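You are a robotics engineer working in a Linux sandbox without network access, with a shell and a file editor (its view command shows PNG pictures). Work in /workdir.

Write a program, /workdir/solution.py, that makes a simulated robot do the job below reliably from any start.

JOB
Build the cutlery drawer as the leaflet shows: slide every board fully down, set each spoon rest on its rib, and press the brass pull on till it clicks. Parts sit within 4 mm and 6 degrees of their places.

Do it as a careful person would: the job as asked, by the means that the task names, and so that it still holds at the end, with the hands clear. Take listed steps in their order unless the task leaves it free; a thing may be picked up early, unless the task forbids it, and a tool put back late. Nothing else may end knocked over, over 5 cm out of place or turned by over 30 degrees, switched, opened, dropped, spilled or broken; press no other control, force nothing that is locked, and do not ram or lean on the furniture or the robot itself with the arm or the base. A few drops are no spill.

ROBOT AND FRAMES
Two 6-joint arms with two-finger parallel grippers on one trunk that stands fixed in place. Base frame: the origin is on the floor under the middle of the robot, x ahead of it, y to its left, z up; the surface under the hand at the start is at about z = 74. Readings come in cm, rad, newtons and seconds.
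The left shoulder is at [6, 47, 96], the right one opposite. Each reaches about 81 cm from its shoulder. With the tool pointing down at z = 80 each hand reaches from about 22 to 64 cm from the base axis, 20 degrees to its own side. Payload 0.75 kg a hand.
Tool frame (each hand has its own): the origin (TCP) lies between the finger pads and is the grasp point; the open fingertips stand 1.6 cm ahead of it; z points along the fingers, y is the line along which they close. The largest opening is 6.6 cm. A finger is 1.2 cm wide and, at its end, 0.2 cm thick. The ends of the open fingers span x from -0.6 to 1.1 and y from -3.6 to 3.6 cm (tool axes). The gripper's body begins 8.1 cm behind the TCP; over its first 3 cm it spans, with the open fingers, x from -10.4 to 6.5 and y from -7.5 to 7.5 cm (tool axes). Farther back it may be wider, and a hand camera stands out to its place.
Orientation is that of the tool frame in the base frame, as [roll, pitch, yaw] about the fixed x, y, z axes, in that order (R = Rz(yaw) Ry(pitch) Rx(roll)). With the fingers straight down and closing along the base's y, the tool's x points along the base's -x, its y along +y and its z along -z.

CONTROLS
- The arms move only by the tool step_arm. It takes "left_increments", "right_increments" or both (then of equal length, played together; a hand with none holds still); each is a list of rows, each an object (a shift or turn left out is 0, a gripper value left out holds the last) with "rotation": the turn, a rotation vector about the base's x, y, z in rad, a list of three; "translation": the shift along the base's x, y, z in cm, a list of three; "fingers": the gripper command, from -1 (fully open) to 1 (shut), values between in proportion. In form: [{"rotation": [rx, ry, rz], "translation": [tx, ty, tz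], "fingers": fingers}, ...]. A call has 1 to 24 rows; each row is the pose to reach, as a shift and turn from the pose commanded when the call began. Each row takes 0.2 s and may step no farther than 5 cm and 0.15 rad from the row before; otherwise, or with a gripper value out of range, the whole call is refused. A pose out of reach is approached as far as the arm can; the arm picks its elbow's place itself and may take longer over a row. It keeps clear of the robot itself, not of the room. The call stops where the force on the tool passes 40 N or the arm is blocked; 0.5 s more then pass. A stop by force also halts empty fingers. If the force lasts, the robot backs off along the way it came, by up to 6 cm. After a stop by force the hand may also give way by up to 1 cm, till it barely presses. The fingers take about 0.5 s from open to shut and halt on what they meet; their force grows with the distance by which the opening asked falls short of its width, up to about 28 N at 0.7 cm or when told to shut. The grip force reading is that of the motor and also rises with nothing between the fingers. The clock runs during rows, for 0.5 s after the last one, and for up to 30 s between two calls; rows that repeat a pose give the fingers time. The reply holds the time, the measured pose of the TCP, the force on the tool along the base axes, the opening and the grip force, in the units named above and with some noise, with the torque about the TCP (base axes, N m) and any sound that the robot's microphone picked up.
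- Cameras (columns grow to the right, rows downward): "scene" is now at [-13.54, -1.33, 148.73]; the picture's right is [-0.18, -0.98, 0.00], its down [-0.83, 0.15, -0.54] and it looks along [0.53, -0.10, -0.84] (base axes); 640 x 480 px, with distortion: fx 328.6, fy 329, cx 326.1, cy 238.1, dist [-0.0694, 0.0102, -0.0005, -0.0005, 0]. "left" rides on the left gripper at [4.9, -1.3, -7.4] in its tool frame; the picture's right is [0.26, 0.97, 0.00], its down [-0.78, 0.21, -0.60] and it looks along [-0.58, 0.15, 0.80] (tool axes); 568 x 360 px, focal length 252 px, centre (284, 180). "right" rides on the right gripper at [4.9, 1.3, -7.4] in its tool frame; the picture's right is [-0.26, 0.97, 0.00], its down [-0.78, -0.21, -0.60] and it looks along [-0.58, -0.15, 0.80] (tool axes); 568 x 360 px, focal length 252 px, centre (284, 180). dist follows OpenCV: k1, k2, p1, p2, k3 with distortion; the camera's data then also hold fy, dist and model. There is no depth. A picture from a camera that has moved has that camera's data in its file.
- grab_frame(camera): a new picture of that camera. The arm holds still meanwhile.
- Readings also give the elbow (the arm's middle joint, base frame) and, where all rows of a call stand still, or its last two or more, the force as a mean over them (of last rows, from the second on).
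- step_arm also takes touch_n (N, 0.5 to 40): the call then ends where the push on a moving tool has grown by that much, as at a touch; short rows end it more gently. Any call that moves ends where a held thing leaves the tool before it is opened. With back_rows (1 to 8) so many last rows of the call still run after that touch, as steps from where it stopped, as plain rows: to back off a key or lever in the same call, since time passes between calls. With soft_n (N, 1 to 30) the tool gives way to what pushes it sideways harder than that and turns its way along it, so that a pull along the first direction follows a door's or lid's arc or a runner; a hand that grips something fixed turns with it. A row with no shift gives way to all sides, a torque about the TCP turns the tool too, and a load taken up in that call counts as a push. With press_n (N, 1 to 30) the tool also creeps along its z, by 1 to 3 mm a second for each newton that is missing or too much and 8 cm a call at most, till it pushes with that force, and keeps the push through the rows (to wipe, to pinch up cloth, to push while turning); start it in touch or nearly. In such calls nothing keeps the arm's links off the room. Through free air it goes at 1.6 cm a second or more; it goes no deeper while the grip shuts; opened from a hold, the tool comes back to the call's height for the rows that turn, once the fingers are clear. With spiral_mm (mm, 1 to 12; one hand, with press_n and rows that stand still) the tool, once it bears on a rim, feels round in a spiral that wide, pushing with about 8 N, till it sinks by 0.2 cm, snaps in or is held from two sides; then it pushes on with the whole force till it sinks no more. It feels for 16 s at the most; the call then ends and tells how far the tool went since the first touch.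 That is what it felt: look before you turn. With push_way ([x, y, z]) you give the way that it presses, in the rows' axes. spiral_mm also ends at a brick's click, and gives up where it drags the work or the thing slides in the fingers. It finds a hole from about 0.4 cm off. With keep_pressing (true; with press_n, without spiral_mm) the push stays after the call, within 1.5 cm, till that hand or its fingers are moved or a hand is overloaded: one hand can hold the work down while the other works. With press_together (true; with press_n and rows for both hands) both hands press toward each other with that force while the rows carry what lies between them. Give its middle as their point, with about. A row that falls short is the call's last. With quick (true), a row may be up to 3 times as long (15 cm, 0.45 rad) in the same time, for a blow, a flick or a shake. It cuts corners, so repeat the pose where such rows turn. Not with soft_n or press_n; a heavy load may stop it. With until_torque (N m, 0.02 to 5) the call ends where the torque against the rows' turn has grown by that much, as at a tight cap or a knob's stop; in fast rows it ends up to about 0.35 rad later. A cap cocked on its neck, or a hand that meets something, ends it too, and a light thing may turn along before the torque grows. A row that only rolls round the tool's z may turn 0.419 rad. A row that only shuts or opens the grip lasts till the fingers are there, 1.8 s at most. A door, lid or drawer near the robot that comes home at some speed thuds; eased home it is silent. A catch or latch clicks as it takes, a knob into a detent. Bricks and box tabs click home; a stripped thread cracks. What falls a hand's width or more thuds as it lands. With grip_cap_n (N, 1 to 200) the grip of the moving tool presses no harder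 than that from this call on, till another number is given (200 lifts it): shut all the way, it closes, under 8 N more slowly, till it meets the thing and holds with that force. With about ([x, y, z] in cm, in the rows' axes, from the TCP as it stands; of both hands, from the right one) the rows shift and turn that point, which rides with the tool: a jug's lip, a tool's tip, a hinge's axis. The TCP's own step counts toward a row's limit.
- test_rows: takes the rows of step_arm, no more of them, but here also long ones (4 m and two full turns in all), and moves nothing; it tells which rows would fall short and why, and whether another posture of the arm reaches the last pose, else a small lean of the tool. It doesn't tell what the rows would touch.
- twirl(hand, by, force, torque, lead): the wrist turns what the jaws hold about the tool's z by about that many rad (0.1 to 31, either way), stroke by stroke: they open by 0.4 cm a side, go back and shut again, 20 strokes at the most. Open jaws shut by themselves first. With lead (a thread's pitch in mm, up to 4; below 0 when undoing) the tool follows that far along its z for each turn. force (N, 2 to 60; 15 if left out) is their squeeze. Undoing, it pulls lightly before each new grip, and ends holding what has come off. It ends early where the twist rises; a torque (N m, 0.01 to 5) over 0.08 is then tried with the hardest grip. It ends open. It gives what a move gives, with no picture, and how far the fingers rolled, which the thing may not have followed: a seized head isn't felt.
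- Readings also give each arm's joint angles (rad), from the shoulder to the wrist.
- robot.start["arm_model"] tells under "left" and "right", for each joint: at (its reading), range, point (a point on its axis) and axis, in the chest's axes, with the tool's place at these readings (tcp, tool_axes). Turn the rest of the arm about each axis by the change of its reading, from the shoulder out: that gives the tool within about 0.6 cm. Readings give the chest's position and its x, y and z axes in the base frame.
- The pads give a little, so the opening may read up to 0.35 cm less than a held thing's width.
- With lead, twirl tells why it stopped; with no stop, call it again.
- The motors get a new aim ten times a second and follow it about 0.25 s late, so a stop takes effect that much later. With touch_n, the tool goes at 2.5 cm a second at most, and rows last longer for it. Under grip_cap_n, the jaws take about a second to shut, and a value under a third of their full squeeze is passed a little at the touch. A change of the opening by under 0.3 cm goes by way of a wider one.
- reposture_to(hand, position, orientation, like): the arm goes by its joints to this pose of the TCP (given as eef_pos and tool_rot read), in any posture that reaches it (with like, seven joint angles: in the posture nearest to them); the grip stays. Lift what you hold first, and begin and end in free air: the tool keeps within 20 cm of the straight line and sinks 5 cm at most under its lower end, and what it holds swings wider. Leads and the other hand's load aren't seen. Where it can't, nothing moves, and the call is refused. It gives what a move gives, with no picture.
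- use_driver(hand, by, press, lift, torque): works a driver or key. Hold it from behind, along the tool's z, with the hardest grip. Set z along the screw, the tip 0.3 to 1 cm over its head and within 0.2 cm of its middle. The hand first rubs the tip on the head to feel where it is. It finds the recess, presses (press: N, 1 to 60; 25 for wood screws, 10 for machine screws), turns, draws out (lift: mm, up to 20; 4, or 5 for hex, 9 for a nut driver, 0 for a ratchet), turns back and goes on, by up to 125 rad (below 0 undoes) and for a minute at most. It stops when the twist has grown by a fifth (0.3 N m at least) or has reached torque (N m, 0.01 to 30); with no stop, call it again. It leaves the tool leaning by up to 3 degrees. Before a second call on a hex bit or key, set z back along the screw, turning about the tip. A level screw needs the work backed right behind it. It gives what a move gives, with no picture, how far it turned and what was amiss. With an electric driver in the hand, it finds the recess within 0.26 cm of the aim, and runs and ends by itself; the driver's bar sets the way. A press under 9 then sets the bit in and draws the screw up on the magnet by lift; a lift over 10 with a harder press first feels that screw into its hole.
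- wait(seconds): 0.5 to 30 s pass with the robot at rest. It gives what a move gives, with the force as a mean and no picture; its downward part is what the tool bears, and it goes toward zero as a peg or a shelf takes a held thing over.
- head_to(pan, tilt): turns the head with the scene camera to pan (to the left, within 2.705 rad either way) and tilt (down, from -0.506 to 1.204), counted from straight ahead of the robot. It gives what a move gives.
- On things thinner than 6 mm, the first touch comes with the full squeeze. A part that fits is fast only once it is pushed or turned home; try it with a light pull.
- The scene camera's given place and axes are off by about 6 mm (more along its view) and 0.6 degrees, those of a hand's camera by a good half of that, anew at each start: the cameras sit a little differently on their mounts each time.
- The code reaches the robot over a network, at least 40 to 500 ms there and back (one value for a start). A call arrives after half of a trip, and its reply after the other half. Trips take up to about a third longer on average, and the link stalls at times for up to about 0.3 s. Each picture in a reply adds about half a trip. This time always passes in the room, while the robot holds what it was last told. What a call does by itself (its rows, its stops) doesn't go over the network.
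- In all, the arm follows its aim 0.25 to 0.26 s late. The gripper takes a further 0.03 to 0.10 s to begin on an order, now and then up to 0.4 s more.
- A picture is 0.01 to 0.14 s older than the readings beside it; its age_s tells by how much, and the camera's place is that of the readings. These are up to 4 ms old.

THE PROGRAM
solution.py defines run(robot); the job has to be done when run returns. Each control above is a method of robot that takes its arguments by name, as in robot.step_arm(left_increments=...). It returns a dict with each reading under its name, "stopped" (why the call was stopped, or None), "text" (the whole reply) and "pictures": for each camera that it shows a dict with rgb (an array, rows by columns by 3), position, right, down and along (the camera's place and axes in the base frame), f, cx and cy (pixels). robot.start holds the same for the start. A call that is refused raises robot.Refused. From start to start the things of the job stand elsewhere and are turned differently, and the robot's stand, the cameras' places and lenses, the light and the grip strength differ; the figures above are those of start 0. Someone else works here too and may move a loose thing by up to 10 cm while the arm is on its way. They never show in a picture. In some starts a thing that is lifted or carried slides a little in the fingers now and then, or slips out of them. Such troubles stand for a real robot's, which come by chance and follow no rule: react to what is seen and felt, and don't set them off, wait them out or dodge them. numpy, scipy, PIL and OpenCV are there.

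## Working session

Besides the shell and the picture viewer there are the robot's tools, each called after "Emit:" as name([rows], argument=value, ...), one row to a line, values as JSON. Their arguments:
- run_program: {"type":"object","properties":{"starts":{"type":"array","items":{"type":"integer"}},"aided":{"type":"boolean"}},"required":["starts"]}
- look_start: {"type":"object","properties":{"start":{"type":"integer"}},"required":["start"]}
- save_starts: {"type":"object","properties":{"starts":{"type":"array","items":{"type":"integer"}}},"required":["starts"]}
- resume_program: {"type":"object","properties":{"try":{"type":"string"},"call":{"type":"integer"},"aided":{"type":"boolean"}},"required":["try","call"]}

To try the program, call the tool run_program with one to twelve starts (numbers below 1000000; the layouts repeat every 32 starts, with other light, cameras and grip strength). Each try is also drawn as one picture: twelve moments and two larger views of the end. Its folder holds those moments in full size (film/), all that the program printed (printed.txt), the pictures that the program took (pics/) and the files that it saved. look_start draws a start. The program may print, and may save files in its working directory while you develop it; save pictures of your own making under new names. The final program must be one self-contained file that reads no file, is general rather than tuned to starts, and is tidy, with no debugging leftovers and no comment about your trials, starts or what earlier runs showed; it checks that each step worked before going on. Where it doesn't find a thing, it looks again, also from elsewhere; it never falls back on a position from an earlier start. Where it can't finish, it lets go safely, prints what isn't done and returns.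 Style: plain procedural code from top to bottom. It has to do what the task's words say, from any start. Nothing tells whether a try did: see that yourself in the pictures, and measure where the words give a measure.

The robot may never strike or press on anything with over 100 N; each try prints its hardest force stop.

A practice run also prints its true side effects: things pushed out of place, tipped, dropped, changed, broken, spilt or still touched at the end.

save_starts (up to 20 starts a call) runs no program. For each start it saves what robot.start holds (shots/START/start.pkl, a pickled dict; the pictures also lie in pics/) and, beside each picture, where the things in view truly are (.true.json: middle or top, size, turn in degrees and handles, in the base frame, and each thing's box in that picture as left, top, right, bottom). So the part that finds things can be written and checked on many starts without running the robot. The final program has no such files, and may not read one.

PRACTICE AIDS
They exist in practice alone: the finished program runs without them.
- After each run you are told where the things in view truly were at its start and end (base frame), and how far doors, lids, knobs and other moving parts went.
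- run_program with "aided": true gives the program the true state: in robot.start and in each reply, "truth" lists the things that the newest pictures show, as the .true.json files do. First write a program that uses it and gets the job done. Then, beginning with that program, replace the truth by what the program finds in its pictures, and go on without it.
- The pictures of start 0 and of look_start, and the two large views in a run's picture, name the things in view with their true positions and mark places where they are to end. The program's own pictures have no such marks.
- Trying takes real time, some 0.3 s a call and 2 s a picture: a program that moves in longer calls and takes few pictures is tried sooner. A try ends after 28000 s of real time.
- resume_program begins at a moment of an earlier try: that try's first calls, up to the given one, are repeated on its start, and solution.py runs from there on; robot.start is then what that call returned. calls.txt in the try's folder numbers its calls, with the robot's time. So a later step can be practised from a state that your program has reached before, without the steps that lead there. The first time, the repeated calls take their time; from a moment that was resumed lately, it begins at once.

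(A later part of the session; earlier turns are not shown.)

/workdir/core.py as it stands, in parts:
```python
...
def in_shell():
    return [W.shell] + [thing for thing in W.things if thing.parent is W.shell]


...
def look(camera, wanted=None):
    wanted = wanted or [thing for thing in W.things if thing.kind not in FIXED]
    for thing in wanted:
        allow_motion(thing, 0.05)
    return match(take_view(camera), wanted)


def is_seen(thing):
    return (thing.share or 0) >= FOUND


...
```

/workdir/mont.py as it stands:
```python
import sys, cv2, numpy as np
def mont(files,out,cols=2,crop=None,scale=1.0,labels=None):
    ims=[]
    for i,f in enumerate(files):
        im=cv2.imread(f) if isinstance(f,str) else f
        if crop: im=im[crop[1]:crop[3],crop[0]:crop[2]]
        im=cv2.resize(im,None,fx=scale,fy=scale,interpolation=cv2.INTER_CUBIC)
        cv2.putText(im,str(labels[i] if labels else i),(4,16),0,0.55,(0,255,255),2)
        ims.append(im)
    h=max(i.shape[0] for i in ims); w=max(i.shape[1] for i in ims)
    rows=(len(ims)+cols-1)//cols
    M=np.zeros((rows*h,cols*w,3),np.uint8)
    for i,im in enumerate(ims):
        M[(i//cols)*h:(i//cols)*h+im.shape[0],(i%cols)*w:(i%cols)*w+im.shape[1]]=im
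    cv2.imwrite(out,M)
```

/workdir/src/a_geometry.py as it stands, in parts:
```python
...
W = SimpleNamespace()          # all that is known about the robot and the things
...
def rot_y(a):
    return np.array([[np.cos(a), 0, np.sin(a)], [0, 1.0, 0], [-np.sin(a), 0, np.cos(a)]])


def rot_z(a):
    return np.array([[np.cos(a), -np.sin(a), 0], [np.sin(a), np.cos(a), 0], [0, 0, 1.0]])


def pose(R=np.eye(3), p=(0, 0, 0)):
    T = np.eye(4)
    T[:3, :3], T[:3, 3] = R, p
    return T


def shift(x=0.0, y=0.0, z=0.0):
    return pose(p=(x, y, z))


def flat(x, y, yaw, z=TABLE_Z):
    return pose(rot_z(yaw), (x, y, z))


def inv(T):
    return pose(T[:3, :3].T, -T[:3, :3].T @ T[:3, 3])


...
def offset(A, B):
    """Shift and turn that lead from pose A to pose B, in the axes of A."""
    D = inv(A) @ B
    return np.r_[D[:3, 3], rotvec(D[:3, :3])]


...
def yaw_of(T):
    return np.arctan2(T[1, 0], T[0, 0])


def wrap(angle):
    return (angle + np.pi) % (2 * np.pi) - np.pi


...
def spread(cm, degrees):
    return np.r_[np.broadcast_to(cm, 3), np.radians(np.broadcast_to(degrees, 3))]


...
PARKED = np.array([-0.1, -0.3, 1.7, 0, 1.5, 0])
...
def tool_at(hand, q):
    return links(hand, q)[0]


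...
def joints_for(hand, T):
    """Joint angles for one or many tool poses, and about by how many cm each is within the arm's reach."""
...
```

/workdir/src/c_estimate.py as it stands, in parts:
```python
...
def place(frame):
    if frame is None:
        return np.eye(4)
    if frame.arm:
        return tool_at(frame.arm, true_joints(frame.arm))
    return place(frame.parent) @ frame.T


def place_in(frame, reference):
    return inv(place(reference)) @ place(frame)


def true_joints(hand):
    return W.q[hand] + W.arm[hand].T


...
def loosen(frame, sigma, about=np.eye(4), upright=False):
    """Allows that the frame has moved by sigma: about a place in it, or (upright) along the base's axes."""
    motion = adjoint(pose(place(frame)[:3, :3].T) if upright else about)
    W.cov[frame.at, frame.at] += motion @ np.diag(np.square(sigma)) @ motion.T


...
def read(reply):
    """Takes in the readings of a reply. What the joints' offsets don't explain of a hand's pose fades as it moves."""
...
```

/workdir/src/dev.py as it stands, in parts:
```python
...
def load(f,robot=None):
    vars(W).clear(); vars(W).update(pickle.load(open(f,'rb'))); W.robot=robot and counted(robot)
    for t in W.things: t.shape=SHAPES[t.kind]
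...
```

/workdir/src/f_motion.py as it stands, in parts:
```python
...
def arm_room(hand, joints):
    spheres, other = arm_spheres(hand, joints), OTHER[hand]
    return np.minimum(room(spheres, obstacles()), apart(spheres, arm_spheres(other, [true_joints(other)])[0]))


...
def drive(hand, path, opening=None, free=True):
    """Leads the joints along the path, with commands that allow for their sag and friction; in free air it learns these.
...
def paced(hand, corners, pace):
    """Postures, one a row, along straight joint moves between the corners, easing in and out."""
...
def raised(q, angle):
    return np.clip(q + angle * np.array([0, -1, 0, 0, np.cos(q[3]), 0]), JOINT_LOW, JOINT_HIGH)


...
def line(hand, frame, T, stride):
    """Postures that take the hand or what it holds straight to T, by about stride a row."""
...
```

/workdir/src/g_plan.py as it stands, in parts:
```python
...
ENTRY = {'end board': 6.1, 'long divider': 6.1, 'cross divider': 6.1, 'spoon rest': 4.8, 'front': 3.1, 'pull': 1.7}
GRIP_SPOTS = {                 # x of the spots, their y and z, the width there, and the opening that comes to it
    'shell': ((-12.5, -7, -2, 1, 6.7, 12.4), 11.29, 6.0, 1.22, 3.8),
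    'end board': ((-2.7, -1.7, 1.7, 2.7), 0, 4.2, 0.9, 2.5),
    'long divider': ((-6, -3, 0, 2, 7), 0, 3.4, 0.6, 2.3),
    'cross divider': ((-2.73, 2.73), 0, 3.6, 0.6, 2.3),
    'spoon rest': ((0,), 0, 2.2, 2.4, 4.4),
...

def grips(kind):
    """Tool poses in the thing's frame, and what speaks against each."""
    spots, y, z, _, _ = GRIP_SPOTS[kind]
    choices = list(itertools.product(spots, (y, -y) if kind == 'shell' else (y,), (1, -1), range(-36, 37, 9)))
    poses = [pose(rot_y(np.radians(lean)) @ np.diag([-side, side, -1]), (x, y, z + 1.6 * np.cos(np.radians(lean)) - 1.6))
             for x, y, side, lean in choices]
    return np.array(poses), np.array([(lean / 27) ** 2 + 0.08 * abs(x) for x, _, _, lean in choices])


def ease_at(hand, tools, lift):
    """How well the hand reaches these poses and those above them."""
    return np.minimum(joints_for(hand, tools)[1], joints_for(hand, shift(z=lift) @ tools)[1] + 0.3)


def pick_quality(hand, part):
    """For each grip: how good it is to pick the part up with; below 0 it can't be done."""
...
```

```bash
cd /workdir; cat src/h_skills.py src/i_seat.py src/dev.py exp.py; cat sh.sh lk.py tf.py
```

```text
# ------------------------------------------------------------------ taking hold

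def lift(hand, height, opening=None):
    """Raises the hand straight up as far as the arm allows, and from the shoulder beyond that."""
    T = place(W.arm[hand])
    straight = max([z for z in np.linspace(0, height, 8) if joints_for(hand, shift(z=z) @ T)[1] > -0.3], default=0)
    path = line(hand, W.arm[hand], shift(z=straight) @ T, 1.0)
    path += [raised(path[-1], z / 50) for z in np.arange(1, height - straight + 0.5)]
    return drive(hand, path, opening)


def above(hand, T, height):
    """A posture with the hand about this high over T."""
    straight = max([z for z in np.linspace(0, height, 8) if joints_for(hand, shift(z=z) @ T)[1] > 0], default=0)
    return raised(joints_for(hand, shift(z=straight) @ T)[0], (height - straight) / 50)


def let_go(hand, opening):
    set_fingers(hand, opening)
    W.held[hand] = None


def grasp(hand, thing, grip):
    """Brings the fingers round the thing, by sight, and shuts them. Tells whether they hold it."""
    (width, opening), expected = GRIP_SPOTS[thing.kind][3:], place(thing)
    over = thing.shape.high[2] - grip[2, 3] + 2.4
    if not travel(hand, above(hand, expected @ grip, over + 3), opening):
        return False
    if abs(W.opening[hand] - opening) > 0.3:
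        set_fingers(hand, opening)
    for height in (over, 0):
        look(hand)
        if not is_seen(thing) or np.linalg.norm(offset(expected, place(thing)) * [1, 1, 1, 8, 8, 8]) > 3:
            return False
        T = shift(z=height) @ place(thing) @ grip
        glide(hand, W.hand[hand], T)
        settle(hand, W.hand[hand], T, spread((0.25, 0.15, 0.25), (1.5, 2, 1.2)), 2)
    set_fingers(hand, 0)
    if abs(W.opening[hand] + 0.12 - width) < 0.3:
        return True
    let_go(hand, opening)
    lift(hand, over + 2)
    return False


def holds(hand):
    return abs(W.opening[hand] + 0.12 - GRIP_SPOTS[W.held[hand].kind][3]) < 0.3


def pick(way):
    hand, part = way.hand, way.part
    if not grasp(hand, part, way.grip):
        return False
    attach(part, W.hand[hand])
    W.held[hand] = part
    lift(hand, 5)
    loosen(part, spread((0.12, 0.4, 0.12), (4, 2, 3)), way.grip)
    constrain(part, W.hand[hand], inv(way.grip), spread((3, 0.1, 3), (1, 30, 0.6)))
    look(hand)
    return holds(hand)


# ------------------------------------------------------------------ sliding the shell

def drag(hand, grip, path):
    """Leads the gripped shell along the path by sight. Returns the step of the path that it has come to."""
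    shell, at, stalled = W.shell, 0, 0
    while stalled < 3:
        before, tool = place(shell), place(W.hand[hand])
        goal = path[min(at + 2, len(path) - 1)]
        lag = offset(before @ grip, tool) * [0.7, 0.7, 0, 0, 0, 0] + np.r_[0, 0, 0, grip[2, :3]] * wrap(yaw_of(tool @ inv(grip)) - yaw_of(before))
        T = goal @ grip @ nudge(lag.clip(-spread(1, 20), spread(1, 20)))
        if joints_for(hand, T)[1] < -0.2 or not glide(hand, W.hand[hand], T, 0.8):
            break
        carried = place(W.hand[hand]) @ inv(tool) @ before
        shell.T = flat(*carried[:2, 3], yaw_of(carried), before[2, 3])
        loosen(shell, spread((0.6, 0.6, 0.02), (0.1, 0.1, 3.5)), upright=True)
        look('scene', in_shell())
        look(hand, in_shell())
        misses = [np.linalg.norm(offset(place(shell), T) * [1, 1, 0, 0, 0, 14]) for T in path[at:at + 4]]
        at, stalled = at + np.argmin(misses), 0 if np.argmin(misses) else stalled + 1
        if at == len(path) - 1 or W.opening[hand] < 0.6:
            break
    return at


def slide_shell(path):
    for _ in range(5):
        hold = hold_on_shell(path) if len(path) > 1 else None
        if hold is None:
            return
        hand, grip, last = hold
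        park(OTHER[hand])
        if not grasp(hand, W.shell, grip):
            return
        path = path[drag(hand, grip, path[:last + 1]):]
        let_go(hand, GRIP_SPOTS['shell'][4])
        lift(hand, 5)
        allow_motion(W.shell, 0.5)
        look(hand, in_shell())
        path[0] = place(W.shell)
        if len(path) < 3:
            return
# ------------------------------------------------------------------ putting a part in

GUIDES = {'long divider': 'end board', 'cross divider': 'long divider', 'spoon rest': 'long divider'}


def seat_pose(way):
    """Where the part has to end; the parts that hold it may lie a little off their own seats."""
    kind, goal = way.part.kind, way.goal.copy()
    if kind in GUIDES:
        guides = [thing for thing in in_shell() if thing.kind == GUIDES[kind]]
        marks = [(-9, 0, 3), (9, 0, 3)]
        points = np.vstack([carry(guide.T, marks) for guide in guides])
        meant = np.vstack([carry(SEATS[guide.kind][guide.seat], marks) for guide in guides])
        slope, aside = np.polyfit(meant[:, 0], (points - meant)[:, 1], 1)
        goal[1, 3] += (aside + slope * goal[0, 3]) * min((10.7 - abs(goal[1, 3])) / 5.2, 1)
        goal = goal @ pose(rot_z(slope * (kind == 'long divider')))
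    return place(W.shell) @ goal


def misfit(way):
    """Shift and turn of the part from its seat; the shift along it is taken a little above its lower edge."""
    miss = offset(seat_pose(way), place(way.part))
    return miss + [1.2 * miss[4], 0, 0, 0, 0, 0]


def end_heights(way):
    half = way.part.shape.high[0]
    return carry(inv(seat_pose(way)) @ place(way.part), [(-half, 0, 0), (half, 0, 0)])[:, 2]


def gauge(way, touched=0.0, own=False):
    """Looks at the held part. If it has touched, it may have turned in the fingers and pushed the others."""
    allow_motion(way.part, touched)
    for thing in in_shell():
        allow_motion(thing, touched * (0.1 if thing is W.shell else 0.3))
    for camera in (way.hand, OTHER[way.hand])[1 - own:]:
        look(camera, [way.part] + in_shell())


def trim(way, moves, free=False):
    """Moves the part through rows of (along, across, up, turn). Sideways only the wrist moves: the big joints stick."""
    hand, T, q = way.hand, place(way.part), true_joints(way.hand)
    J = np.kron(np.eye(2), rot_z(-yaw_of(T))) @ joint_twists(hand, q, carry(T, (0, 0, 1.2)))
    joints, moves = np.zeros((4, 6)), np.array(moves)
    joints[[0, 1, 3], 3:] = np.linalg.inv(J[[0, 1, 5], 3:]).T
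    drop = min(moves[:, 2].min(), -0.3)
    joints[2] = (joints_to(hand, way.part, shift(z=drop) @ T) - q) / drop
    return drive(hand, q + moves @ joints, free=free)


def toward(way, height, aside=(0, 0)):
    """The trim that takes the part to this height over its seat."""
    return np.r_[aside, height, 0] - misfit(way)[[0, 1, 2, 5]]


def ramp(move, count):
    return np.outer(np.arange(1, count + 1) / count, move)


def wave(count, period):
    return np.sin(2 * np.pi * np.arange(1, count + 1) / period)


def lower(way, height, stride=0.4, free=False):
    """Takes the part squarely to this height over its seat."""
    drive(way.hand, line(way.hand, way.part, seat_pose(way) @ shift(z=height), stride), free=free)


def hover(way, height):
    """Brings the part, from above, squarely to this height over its seat."""
    for _ in range(3):
        miss = misfit(way) - [0, 0, height, 0, 0, 0]
        if (np.abs(miss) < spread((0.35, 0.35, 0.45), (1.5, 8 / way.part.shape.high[0], 3))).all():
            break
        if miss[2] < 0.6:
            lower(way, height + 0.9, 0.4, True)
        lower(way, height, 0.25, True)
        gauge(way)


def sway(way, top, bottom, count, swings, aside=(0, 0)):
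    """Lowers the part between these heights over its seat, swinging it by so much along, across, and at its ends."""
    start, (along, across, ends) = toward(way, top, aside), swings
    rows = np.c_[along * wave(count, 18), across * wave(count, 12), np.linspace(0, bottom - top, count),
                 ends / way.part.shape.high[0] * wave(count, 12)]
    return np.vstack([ramp(start, int(abs(start[2]) / 0.2) + 2), start + rows])


def enter(way, level, aside):
    """Lowers both ends of a board past the mouths of their grooves, swinging it gently so that they find them."""
    half, rows = way.part.shape.high[0], sway(way, level + 0.3, level - 0.45, 36, (0, 0, 0.25), aside)
    trim(way, np.vstack([rows, rows[-1] + ramp([0, 0, -0.45, 0], 4)]))
    for tries_left in (3, 2, 1, 0):
        gauge(way, 1)
        heights, miss = end_heights(way) - level, misfit(way)
        side = np.sign(heights[0] - heights[1])
        astray = miss[1] + side * half * miss[5]
        if heights.max() < -0.5:
            return True
        if not tries_left or heights.min() > -0.35 or heights.min() < -0.2 * half or abs(astray) > 0.3:
            return False
        swing = 0.15 / half * wave(24, 12) - miss[5] / 2
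        pushed = ramp([0.15 * side - miss[0], -astray / 2, 0, 0], 6)[np.arange(24).clip(0, 5)]
        trim(way, pushed + np.c_[np.linspace(0, 0.1 * side, 24), -side * half * swing, np.linspace(0, -0.4, 24), swing])


def slide_down(way, height):
    """Takes a board that has entered its grooves down to this height. Tells whether it has come there."""
    lower(way, min(end_heights(way).min() - 0.3, ENTRY[way.part.kind] - 2), 0.25)
    gauge(way, 0.7)
    if end_heights(way).max() > ENTRY[way.part.kind] - 1.1:
        return False
    lower(way, height)
    gauge(way, 0.5, own=True)
    return end_heights(way).max() < height + 0.7 and abs(misfit(way)[1]) < 0.35


def centre(way, tolerance):
    """Sets a board midway between the ends of its play."""
    for _ in range(5):
        miss = misfit(way)[0]
        if abs(miss) < tolerance:
            break
        trim(way, ramp([-miss, 0, 0, 0], 2))
        gauge(way, 0.2)


def mesh(way):
    """Works a cross divider that has entered its grooves down over the long ones."""
    for level in (4.8, 2.4):
        for _ in range(2):
            if end_heights(way).max() < level - 0.45:
                break
            if end_heights(way).min() > level + 0.9:
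                lower(way, level + 0.5, 0.3)
            rows = sway(way, min(level + 0.3, misfit(way)[2]), level - 0.5, 36, (0.2, 0.1, 0.05))
            trim(way, np.vstack([rows, rows[-1] + ramp([0, 0, -0.4, 0], 4)]))
            gauge(way, 0.7)
    return end_heights(way).max() < 1.95


def withdraw(way):
    """Takes the part up and out for another try."""
    rise = ENTRY[way.part.kind] + 1.8 - end_heights(way).min()
    drive(way.hand, line(way.hand, way.part, shift(z=rise) @ place(way.part), 0.4))
    gauge(way, 0.7)


def put_board(way):
    kind, level = way.part.kind, ENTRY[way.part.kind]
    for attempt in range(8):
        hover(way, level + 1)
        if enter(way, level, W.random.normal(size=2) * 0.04 * min(attempt, 3)):
            if kind == 'cross divider':
                if not mesh(way):
                    return False
                lower(way, -0.2, 0.3)
                gauge(way, 0.5)
                return True
            if slide_down(way, 0.55):
                centre(way, 0.035 if kind == 'long divider' else 0.07)
                trim(way, ramp([0, 0, -misfit(way)[2], 0], 4))
                return True
        withdraw(way)
        if attempt % 2:
            watch(OTHER[way.hand], way.part, anew=True)
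            gauge(way)
    return False


def leave(way):
    """Lets go of the part where it is in the shell, and takes the hand away."""
    hand, part = way.hand, way.part
    attach(part, W.shell)
    let_go(hand, GRIP_SPOTS[part.kind][3] + 1.1)
    lift(hand, part.shape.high[2] - way.grip[2, 3] + 5.5)


def bring(way):
    """Carries the part over its seat, and has the other hand look at it from two sides."""
    hand, part, level = way.hand, way.part, ENTRY[way.part.kind]
    if not travel(hand, above(hand, seat_pose(way) @ shift(z=level + 1) @ inv(part.T), 3.5)):
        return False
    allow_motion(part, 1.2)
    for attempt in range(3):
        watch(OTHER[hand], part, attempt > 0)
        gauge(way)
        if not holds(hand) or (part.share or 0) > FOUND + 0.08:
            break
    if not holds(hand) or not is_seen(part):
        return False
    lower(way, level + 1.1, 0.4, True)
    watch(OTHER[hand], part, True)
    gauge(way, own=True)
    return True


# ================================================================== DEV
import pickle, time, json, os, sys, traceback
np.set_printoptions(precision=2,suppress=True,linewidth=170)
def overlay(view,wanted=None,scale=2,gap=3):
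    view.T=place(W.camera[view.name]); im=cv2.resize(np.clip(view.image[:,:,::-1],0,255).astype(np.uint8),None,fx=scale,fy=scale,interpolation=cv2.INTER_CUBIC)
    S=edge_samples(view,bodies(),wanted or (W.things+([W.hand[view.name]] if view.name in HANDS else [])),gap)
    if len(S.uv):
        ok=attraction(*edge_profiles(view,S,3),1.3)[0][:,6]>0.25
        for (u,v),o in zip(S.uv,ok): cv2.circle(im,(int(round(((u+.5)*scale-.5)*16)),int(round(((v+.5)*scale-.5)*16))),9,(0,255,0) if o else (0,0,255),-1,cv2.LINE_AA,4)
    return im
NAMES={'drawer shell':'shell','grooved end board':'end board','long divider':'long divider','cross divider':'cross divider','spoon rest':'spoon rest','drawer front':'front','edge pull':'pull','drawer leaflet':'leaflet'}
def truth_pose(t):
    k=NAMES[t['name']]; yaw=np.radians(t['yaw']); sh=SHAPES[k]; c=t['centre']
    if k in('end board','cross divider','spoon rest','front','pull'): yaw+=np.pi/2
    if k=='leaflet': return pose(rot_z(yaw)@LEAFLET_LEAN[:3,:3],c)@shift(z=-14.85)
    return pose(rot_z(yaw),c)@shift(*-sh.middle)
def layout_truth(s):
    th={}
    for c in ['scene','left','right']:
        for t in json.load(open(f'/workdir/shots/{s%32}/pics/000_{c}.true.json'))['things']: th[(t['name'],tuple(t['centre']))]=t
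    return [t for t in th.values() if t['name'] in NAMES]
def things_from_truth(s):
    T=layout_truth(s); x=[t for t in T if t['name']=='long divider'][0]['centre'][0]
    for t in T: add_thing(NAMES[t['name']],None,truth_pose(t),spread((.3,.3,.03),(.3,.3,1.5)))
    for k,p in (('left rack',(x,28.5)),('right rack',(x+3,-34.2)),('stand',(x-14,-32.2))): add_thing(k,None,flat(*p,0),spread((.3,.3,.03),(.1,.1,1)))
    W.shell=[t for t in W.things if t.kind=='shell'][0]; W.table_edge=x-20
def now(): return W.reply['time_s']
def P(*a): print(f'[{now():.0f}]',*a,file=open('log.txt','a') if getattr(W,'robot',None) and hasattr(W,'calls') else sys.stdout)
def mm(x): return '['+' '.join(f'{v:.1f}' for v in np.r_[x[:3]*10,np.degrees(x[3:])])+']'
def dump():
    d={k:v for k,v in vars(W).items() if k not in('robot','reply')}; d['reply']={k:v for k,v in W.reply.items() if k not in('pictures',)}; return d
def save(tag):
    pickle.dump(dump(),open(f'ck_{tag}.pkl','wb')); P('CHECKPOINT',tag,'call',W.calls)
def load(f,robot=None):
    vars(W).clear(); vars(W).update(pickle.load(open(f,'rb'))); W.robot=robot and counted(robot)
    for t in W.things: t.shape=SHAPES[t.kind]
def counted(robot):
    def wrap_(name):
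        def f(**k):
            r=getattr(robot,name)(**k); W.calls+=1
            if 'truth' in r and r['truth']: W.truth=r['truth']['things'] if isinstance(r['truth'],dict) else r['truth']
            if name=='grab_frame': W.rgb=r['pictures'][k['camera']]['rgb']
            if name=='step_arm' and (r['stopped'] or 'out of reach' in r['text']): P('STOP',r['stopped'],[l for l in r['text'].split('\n') if 'reach' in l])
            return r
        return f
    return SimpleNamespace(start=robot.start,Refused=robot.Refused,**{n:wrap_(n) for n in('step_arm','grab_frame','head_to','wait','test_rows','reposture_to')})
SHORT={'shell':'S','end board':'E','long divider':'L','cross divider':'C','spoon rest':'r','front':'F','pull':'P'}
_match=match
def match(view,wanted):
    if hasattr(W,'calls'):
        d=dump(); d['things_wanted']=wanted; d['camera_name']=view.name
        for t in W.things: t.shape=None
        pickle.dump(d,open(f'look{W.calls:04d}.pkl','wb'))
        for t in W.things: t.shape=SHAPES[t.kind]
    lost=_match(view,wanted)
    if hasattr(W,'calls'):
        P(f'  look#{W.calls}',view.name,' '.join(f'{SHORT.get(t.kind,t.kind)}{t.share*100:.0f}' for t in wanted if t.share is not None),f's{getattr(view,"surprise",0):.1f}')
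    return lost
def relook(f):
    load(f); return make_view(W.camera_name,W.rgb),W.things_wanted
def true_of(thing):
    c=carry(place(thing),thing.shape.middle); L=[t for t in getattr(W,'truth',[]) if NAMES.get(t['name'])==thing.kind]
    return min(L,key=lambda t:np.linalg.norm(c-t['centre'])) if L else None
def true_err(thing):
    t=true_of(thing)
    return 'no truth' if t is None else f"err {(carry(place(thing),thing.shape.middle)-t['centre'])*10} yaw {np.degrees(wrap(yaw_of(place(thing))-yaw_of(truth_pose(t)))):.1f} tilt {t['tilt']}"
def traced(name):
    f=globals()[name]
    def g(*a,**k):
        t=time.process_time(); r=f(*a,**k); P(name,*[x if isinstance(x,str) else getattr(x,'kind','') for x in a],'->',r if isinstance(r,(bool,np.bool_,int,np.integer,str)) or r is None else type(r).__name__,f'cpu {time.process_time()-t:.1f}'); return r
    globals()[name]=g
def start_number(): return int(os.getcwd().split('start')[-1].split('_')[0])
def dev_begin(robot):
    begin(robot); W.calls=0; W.robot=counted(robot); things_from_truth(start_number())
    for h in HANDS: calibrate(h,robot.start['pictures'][h]['rgb'])
    for h in HANDS: park(h)
    look('scene')
def state(tag,way):
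    part=way.part; h=part.shape.high[0]; e=(carry(inv(seat_pose(way))@place(part),[(-h,0,0),(h,0,0)])-[(-h,0,0),(h,0,0)])*10
    o=offset(inv(way.grip),place_in(part,W.hand[way.hand]))
    P(tag,f'x {misfit(way)[0]*10:.1f} y {e[0,1]:.1f} {e[1,1]:.1f} z {e[0,2]:.1f} {e[1,2]:.1f} roll {np.degrees(misfit(way)[3]):.1f} inhand {np.degrees(o[4]):.1f} sh {part.share or 0:.2f}',W.reply[way.hand+'_force'])
_gauge=gauge
def gauge(way,*a,**k):
    _gauge(way,*a,**k); state(' '+sys._getframe(1).f_code.co_name,way)
def true_in_shell(thing):
    t,s=true_of(thing),true_of(W.shell)
    return 'no truth' if t is None or s is None else f"true in shell {carry(inv(truth_pose(s)),t['centre'])} tilt {t['tilt']} est {carry(place_in(thing,W.shell),thing.shape.middle)}"
for n in ('pick','slide_shell','better_shell_path','bring','enter','put_board','mesh'): traced(n)
def run(robot):
    dev_begin(robot); t0=time.time()
    for n in range(7):
        if n in (0,5): slide_shell(better_shell_path()); P('SHELL',place(W.shell)[:2,3],np.degrees(yaw_of(place(W.shell))))
        for _ in range(3):
            way=best_way()
            if way: break
            slide_shell(better_shell_path())
        P('WAY',way.part.kind,way.hand,way.seat,way.grip[:3,2:].T.ravel(),'real',int(time.time()-t0)); W.way=way
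        if not (pick(way) and bring(way) and put_board(way)): return
        leave(way); part=way.part; part.seat=way.seat; part.home=inv(place(W.shell))@seat_pose(way)
        allow_motion(part,1)
        set_fingers(way.hand,6.6)
        for c in HANDS: look(c,in_shell())
        P('DONE',mm(misfit(way)),true_in_shell(part)); save(str(n))
#!/bin/sh
# sh.sh run [from to]: compact log
grep -v "look#\|CHECKP" /workdir/runs/$1*/log.txt -h | awk -F'[][]' -v a=${2:-0} -v b=${3:-99999} '$2>=a && $2<=b' | sed 's/ \[[-0-9., ]*\]$//; s/roll/r/; s/inhand/ih/; s/ cpu.*//; s/  */ /g' | cut -c1-140
from tf import *
# usage: lk.py run:call[:raw] ... ; shows fits
ims=[];lab=[]; sc=float(os.environ.get('S',1.3))
for a in sys.argv[1:]:
    p=a.split(':'); import glob; v,w=relook(glob.glob(f'runs/{p[0]}*/look{int(p[1]):04d}.pkl')[0]) if '_' in p[0] else relook(glob.glob(f'runs/{p[0]}_*/look{int(p[1]):04d}.pkl')[0])
    if 'pre' not in p: so._match(v,w)
    im=overlay(v,w,sc,5) if 'raw' not in p else cv2.resize(v.image[:,:,::-1].clip(0,255).astype(np.uint8),None,fx=sc,fy=sc,interpolation=cv2.INTER_CUBIC)
    ims.append(im); lab.append(a+' '+' '.join(f'{SHORT[t.kind]}{t.share*100:.0f}' for t in w if t.share is not None))
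mont(ims,'v/a.png',int(os.environ.get('C',2)),labels=lab)
from solution import *
import solution as so
from mont import mont
def start(s): return SimpleNamespace(start=pickle.load(open(f'shots/{s}/start.pkl','rb')))
if __name__=='__main__':
  ims=[]
  for s in (0,23):
    r=start(s); begin(r)
    for h in HANDS:
        v=make_view(h,r.start['pictures'][h]['rgb']); m0=W.camera[h].T.copy(); t=time.time()
        print(s,h,fit(v,[W.hand[h]]),W.camera[h].T[:3,3]-m0[:3,3],time.time()-t); ims.append(overlay(v,[W.hand[h]],1.4))
  mont(ims,'v/a.png',2)
```

```bash
cd /workdir; cat runs/026_start0/log.txt | tail -32 | cut -c1-150; tail -30 runs/026_start0/calls.txt | cut -c1-200; ls runs/026_start0 | head -5
```

```text
[9]   look#5 scene S74 E81 E87 L81 L84 L88 C90 C89 r69 r61 r74 r67 F82 P102 s3.9
[9] better_shell_path -> ndarray cpu 6.4
[23]   look#8 left S73 E96 L65 L70 L77 s3.9
[27]   look#11 left S70 L81 s2.7
[33]   look#15 scene S78 s1.7
[33]   look#16 left S70 s2.9
[36]   look#18 scene S84 s2.1
[36]   look#19 left S69 s2.8
[40]   look#21 scene S80 s2.6
[40]   look#22 left S75 s3.5
[42]   look#24 scene S82 s2.1
[42]   look#25 left S82 s3.0
[45]   look#27 scene S85 s4.4
[45]   look#28 left S72 s3.4
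[48]   look#30 scene S83 s0.9
[48]   look#31 left S74 s1.9
[50]   look#33 scene S81 s0.8
[50]   look#34 left S75 s1.9
[53]   look#36 scene S78 s1.3
[53]   look#37 left S73 s3.2
[55]   look#39 scene S78 s0.7
[55]   look#40 left S74 s1.4
[57]   look#42 scene S79 s0.5
[57]   look#43 left S74 s1.2
[61]   look#46 left S58 s2.5
[61] slide_shell  -> None cpu 6.7
[61] SHELL [41.98 -2.37] 52.61104472983839
[61] WAY end board left 1 [ 0.   0.  -1.  -2.7  0.   4.2] real 73
[61] pick  -> False cpu 2.4
17 36.2 s step_arm
18 36.3 s grab_frame
19 36.5 s grab_frame
20 39.5 s step_arm
21 39.6 s grab_frame
22 39.8 s grab_frame
23 42.4 s step_arm
24 42.5 s grab_frame
25 42.7 s grab_frame
26 45.3 s step_arm
27 45.4 s grab_frame
28 45.6 s grab_frame
29 47.6 s step_arm
30 47.7 s grab_frame
31 47.9 s grab_frame
32 50.1 s step_arm
33 50.2 s grab_frame
34 50.5 s grab_frame
35 52.6 s step_arm
36 52.8 s grab_frame
37 53.0 s grab_frame
38 54.8 s step_arm
39 54.9 s grab_frame
40 55.1 s grab_frame
41 57.0 s step_arm
42 57.1 s grab_frame
43 57.4 s grab_frame
44 58.8 s step_arm
45 61.4 s step_arm
46 61.5 s grab_frame
calls.txt
film
film.png
log.txt
look0005.pkl
```

```bash
cd /workdir; cat > t1.py <<'E'
from tf import *
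for c in (8,11,16,19,22,25,28,31,34,37,40,43,46):
    load(f'runs/026_start0/look{c:04d}.pkl'); h='left'
    T=tool_at(h,W.q[h]); print(c,'tool',T[:3,3],'aim',W.aim[h][:3,3],'q',W.q[h],'sag',W.friction[h][:,0]*1000,'F',W.reply['left_force'],'shell',place(W.shell)[:2,3],np.degrees(yaw_of(place(W.shell))).round(0),W.opening[h],'ease',joints_for(h,T)[1].round(1))
E
python t1.py
```

```text
8 tool [26.   -6.59 86.47] aim [26.04 -6.92 87.98] q [1.21 0.91 0.77 0.01 1.46 2.78] sag [  1.56 -20.74 -10.67  -1.87   5.98   1.75] F [3.9, -11.0, 0.0] shell [37.16 -4.55] 90.0 3.79 ease 1.8
11 tool [26.07 -7.31 84.77] aim [26.16 -7.77 86.62] q [1.21 0.91 0.83 0.02 1.35 2.81] sag [  0.04 -21.04 -18.18  -2.05   9.57  -2.66] F [5.4, -13.9, -0.3] shell [37.17 -4.51] 90.0 3.79 ease 2.4
16 tool [26.54 -5.43 81.34] aim [27.14 -6.11 83.31] q [1.19 0.88 1.01 0.03 1.21 2.62] sag [ -1.96 -24.9  -17.36  -9.7    1.13 -15.11] F [-4.0, 7.2, -0.6] shell [38.05 -3.85] 84.0 1.24 ease 4.2
19 tool [27.63 -4.38 81.33] aim [28.4  -4.99 83.03] q [1.17 0.85 1.06 0.01 1.19 2.43] sag [ -4.25 -25.99  -7.81 -11.18 -12.32  -7.64] F [-3.4, 6.8, 0.0] shell [39.29 -3.88] 78.0 1.37 ease 4.8
22 tool [29.72 -2.75 81.29] aim [30.84 -2.83 82.65] q [1.12 0.81 1.13 0.01 1.13 2.15] sag [-12.69 -21.85  -5.66 -12.88  -3.52 -18.41] F [1.1, -8.8, 1.7] shell [41.3  -3.93] 70.0 1.53 ease 5.8
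25 tool [30.6  -1.29 81.29] aim [31.28 -1.35 82.11] q [1.09 0.78 1.2  0.02 1.1  1.95] sag [ -7.04 -12.46  -6.5  -12.46   1.41 -25.96] F [1.9, -9.7, 5.0] shell [41.99 -3.54] 65.0 1.63 ease 6.7
28 tool [30.82 -1.12 81.22] aim [32.25 -0.3  81.5 ] q [1.08 0.78 1.2  0.03 1.1  1.75] sag [-23.44  -8.64   2.59 -19.04   3.96 -32.79] F [-2.0, -4.2, 4.6] shell [42.16 -3.52] 64.0 2.02 ease 6.8
31 tool [31.5  -0.46 81.19] aim [32.87  0.61 80.93] q [1.07 0.78 1.2  0.03 1.11 1.71] sag [-25.39  -0.34   7.84 -18.55   1.29 -34.11] F [-4.2, -2.9, 9.0] shell [42.73 -3.36] 62.0 1.97 ease 6.7
34 tool [32.39  0.75 81.16] aim [33.26  1.81 80.33] q [1.04 0.76 1.24 0.03 1.1  1.61] sag [-19.81   6.59  10.89 -15.71  -0.86 -36.72] F [-6.4, 0.9, 12.9] shell [43.37 -2.93] 58.0 1.99 ease 7.3
37 tool [32.8   1.61 81.09] aim [33.35  2.65 79.89] q [1.03 0.74 1.28 0.03 1.07 1.49] sag [-14.02  19.6    3.51 -17.85   9.55 -33.26] F [-3.9, -1.4, 15.0] shell [43.54 -2.68] 55.0 2.11 ease 7.9
40 tool [32.8   1.61 81.06] aim [33.01  2.75 79.31] q [1.03 0.75 1.27 0.03 1.09 1.5 ] sag [-11.37  24.45   7.66 -15.41   4.39 -34.95] F [-4.7, 0.6, 19.1] shell [43.56 -2.67] 55.0 2.08 ease 7.8
43 tool [32.83  1.6  81.01] aim [32.8   2.72 78.95] q [1.03 0.75 1.27 0.03 1.09 1.49] sag [ -8.76  28.07  12.14 -13.44   0.41 -33.94] F [-3.2, -2.4, 25.0] shell [43.58 -2.67] 55.0 2.11 ease 7.7
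46 tool [32.55  4.17 80.53] aim [32.86  3.8  81.82] q [1.01 0.76 1.27 0.01 1.19 1.42] sag [ 2.64  3.29 -5.77 -3.76  3.76 -6.28] F [4.4, -7.6, -1.9] shell [43.58 -2.68] 55.0 3.82 ease 7.9
```

```bash
cd /workdir; cp -r src src_ctx4; python - <<'E'
import re
def sub(f,a,b):
    s=open(f).read(); assert s.count(a)==1,(f,a,s.count(a)); open(f,'w').write(s.replace(a,b))
def func(f,name,new):
    s=open(f).read(); m=re.search(r'^def '+name+r'\(.*?(?=^\S|\Z)',s[0:],re.S|re.M) 
    i=s.index('def '+name+'('); j=re.search(r'\n\n\n|\Z',s[i:]).start()+i
    open(f,'w').write(s[:i]+new.strip('\n')+(s[j:] or '\n'))
open('ed.py','w').write('''import re
def sub(f,a,b):
    f='src/'+f if not f.endswith('.py') or '/' not in f else f
    s=open(f).read(); assert s.count(a)==1,(f,a,s.count(a)); open(f,'w').write(s.replace(a,b))
def func(f,name,new):
    f='src/'+f
    s=open(f).read(); i=re.search(r'^def '+name+r'\\(',s,re.M).start(); j=re.search(r'\\n\\n\\n|\\Z',s[i:]).start()+i
    open(f,'w').write(s[:i]+new.strip('\\n')+(s[j:] or '\\n\\n\\n'))
''')
E
python - <<'E'
import sys; sys.path.insert(0,'/workdir')
from ed import *
func('f_motion.py','route','''
def above(hand, T, height):
    """A posture with the hand about this high over T."""
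    straight = max([z for z in np.linspace(0, height, 8) if joints_for(hand, shift(z=z) @ T)[1] > 0], default=0)
    return raised(joints_for(hand, shift(z=straight) @ T)[0], (height - straight) / 50)


def in_the_clear(hand, postures, ends):
    """Which postures keep their distance; near the ends of a way they need not keep more than these do."""
    needed = np.min([np.abs(postures - q).max(1) * 6 + gap - 0.3 for q, gap in ends], 0)
    return arm_room(hand, postures) > np.minimum(needed, 2.5)


def route(hand, goal):
    """Corners of a joint path to the goal that keeps clear of everything, or None."""
    start = true_joints(hand)
    ends = list(zip((start, goal), arm_room(hand, [start, goal])))
    if ends[1][1] < 0:
        return None
    stops = [raised(q, angle) for q in (start, goal) for angle in (0.1, 0.25, 0.45)] + [PARKED]
    stops += [above(hand, tool_at(hand, q), height) for q in (start, goal) for height in (4, 9)]
    for q in (start, goal, (start + goal) / 2):
        stops += [raised(q + W.random.normal(size=6) * [0.25, 0.15, 0.3, 0.2, 0.3, 0.5], 0.2) for _ in range(14)]
    stops = np.array(stops)
    stops = np.vstack([start, goal, stops[in_the_clear(hand, stops, ends)]])
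    length, tested = cdist(stops, stops, w=[2, 3, 2, 1, 1, 0.5]) + 0.1, set()
    for _ in range(120):
        before, path = dijkstra(length, indices=0, return_predecessors=True)[1], [1]
        while before[path[0]] >= 0:
            path.insert(0, before[path[0]])
        for leg in sorted(set(zip(path, path[1:])) - tested):
            if not in_the_clear(hand, paced(hand, stops[list(leg)], 0.5), ends).all():
                length[leg] = length[leg[::-1]] = 0
                break
            tested.add(leg)
        else:
            return stops[path] if len(path) > 1 else None
    return None
''')
func('f_motion.py','glide','''
def glide(hand, frame, T, stride=1.0, opening=None, free=True):
    return drive(hand, line(hand, frame, T, stride), opening, free)
''')
s=open('src/h_skills.py').read(); i=s.index('def above('); j=s.index('def let_go'); open('src/h_skills.py','w').write(s[:i]+s[j:])
func('h_skills.py','lift','''
def lift(hand, height, opening=None):
    """Raises the hand straight up as far as the arm allows, and from the shoulder beyond that."""
    top = place(W.arm[hand])[2, 3] + height
    for _ in range(3):
        T = place(W.arm[hand])
        rise = top - T[2, 3]
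        if rise < 1.2:
            break
        straight = max([z for z in np.linspace(0, rise, 8) if joints_for(hand, shift(z=z) @ T)[1] > -0.3], default=0)
        path = line(hand, W.arm[hand], shift(z=straight) @ T, 1.0)
        drive(hand, path + [raised(path[-1], z / 50) for z in np.arange(1, rise - straight + 0.5)], opening)
''')
func('h_skills.py','drag','''
def drag(hand, path):
    """Leads the gripped shell along the path by sight. Returns the step of the path that it has come to."""
    shell, at, stalled, lead = W.shell, 0, 0, np.zeros(2)
    grip = place_in(W.hand[hand], shell)
    while stalled < 3:
        before, tool = place(shell), place(W.hand[hand])
        T = path[min(at + 2, len(path) - 1)] @ grip
        T[:3, :3] = rot_z(np.clip(wrap(yaw_of(tool @ inv(grip)) - yaw_of(before)), -0.3, 0.3)) @ T[:3, :3]
        T[:2, 3] += lead + np.clip(tool - before @ grip, -1, 1)[:2, 3]
        if joints_for(hand, T)[1] < -0.2 or not glide(hand, W.hand[hand], T, 0.8, free=False):
            break
        lead = np.clip(0.7 * (T - place(W.hand[hand]))[:2, 3], -2.5, 2.5)
        carried = place(W.hand[hand]) @ inv(tool) @ before
        shell.T = flat(*carried[:2, 3], yaw_of(carried), before[2, 3])
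        loosen(shell, spread((0.6, 0.6, 0.02), (0.1, 0.1, 3.5)), upright=True)
        look('scene', in_shell())
        look(hand, in_shell())
        misses = [np.linalg.norm(offset(place(shell), T) * [1, 1, 0, 0, 0, 14]) for T in path[at:at + 4]]
        at, stalled = at + np.argmin(misses), 0 if np.argmin(misses) else stalled + 1
        if at == len(path) - 1 or W.opening[hand] < 0.6:
            break
    glide(hand, W.hand[hand], place(W.hand[hand]), free=False)
    return at
''')
sub('h_skills.py','drag(hand, grip, path[:last + 1])','drag(hand, path[:last + 1])')
sub('h_skills.py','''        if not is_seen(thing) or np.linalg.norm(offset(expected, place(thing)) * [1, 1, 1, 8, 8, 8]) > 3:
            return False
''','''        if not is_seen(thing) or np.linalg.norm(offset(expected, place(thing)) * [1, 1, 1, 8, 8, 8]) > 3:
            lift(hand, 3)
            return False
''')
func('g_plan.py','grips','''
def grips(kind):
    """Tool poses in the thing's frame, and what speaks against each."""
    spots, y, heights, _, _ = GRIP_SPOTS[kind]
    choices = list(itertools.product(spots, (y, -y) if kind == 'shell' else (y,), heights, (1, -1), range(-36, 37, 9)))
    poses = [pose(rot_y(np.radians(lean)) @ np.diag([-side, side, -1]), (x, y, z + 1.6 * np.cos(np.radians(lean)) - 1.6))
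             for x, y, z, side, lean in choices]
    return np.array(poses), np.array([(lean / 27) ** 2 + 0.08 * abs(x) + 2 * (z - heights[0]) for x, _, z, _, lean in choices])
''')
s=open('src/g_plan.py').read(); i=s.index('GRIP_SPOTS = {'); j=s.index('def grips')
open('src/g_plan.py','w').write(s[:i]+'''GRIP_SPOTS = {                 # x of the spots, their y and heights, the width there, and the opening that comes to it
    'shell': ((-12.5, -7, -2, 1, 6.7, 12.4), 11.29, (6.0,), 1.22, 3.8),
    'end board': ((-2.7, -1.7, 1.7, 2.7), 0, (4.2, 5.0), 0.9, 2.5),
    'long divider': ((-6, -3, 0, 2, 7), 0, (3.4, 4.2), 0.6, 2.3),
    'cross divider': ((-2.73, 2.73), 0, (3.6, 4.3), 0.6, 2.3),
    'spoon rest': ((0,), 0, (2.2, 2.6), 2.4, 4.4),
    'front': ((-4, 0, 4), 0, (7.2, 7.9), 1.5, 3.3),
    'pull': ((0,), -1, (2.2,), 4.0, 5.8)}


'''+s[j:])
func('g_plan.py','ease_at','''
def ease_at(hand, tools, lift):
    """How well the hand reaches these poses and those above them; the robot won't go close to its own plate."""
    ease = np.minimum(joints_for(hand, tools)[1], joints_for(hand, shift(z=lift) @ tools)[1] + 0.3)
    return np.minimum(ease, tools[..., 0, 3] - 22)
''')
E
tail -c 200 src/h_skills.py | cat -A | tail -4; tail -c 100 src/f_motion.py | cat -A | tail -4; ls runs/008_start25 runs/008_start3 | head -40
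```

```text
        look(hand, in_shell())$
        path[0] = place(W.shell)$
        if len(path) < 3:$
            return$
def set_fingers(hand, opening):$
    step(hand, [{'fingers': finger_command(opening)}] * 2)$
$
$
runs/008_start25:
calls.txt
f000.pkl
f000.png
f001.pkl
f001.png
f002.pkl
f002.png
f003.pkl
f003.png
f004.pkl
f004.png
f005.pkl
f005.png
f006.pkl
f006.png
f007.pkl
f007.png
f008.pkl
f008.png
film
film.png
pics
printed.txt
solution.py

runs/008_start3:
calls.txt
f000.pkl
f000.png
f001.pkl
f001.png
f002.pkl
f002.png
f003.pkl
f003.png
film
film.png
pics
printed.txt
```

```bash
cd /workdir; rm -f v/a.png; python - <<'E'
import cv2,glob
from mont import mont
ims=[cv2.imread(f) for f in sorted(glob.glob('runs/008_start25/f00[1-6].png'))[:4]+sorted(glob.glob('runs/008_start3/f00*.png'))[1:3]]
mont([cv2.resize(i,None,fx=.9,fy=.9) for i in ims],'v/a.png',2)
E
```

```text
(no output)
```

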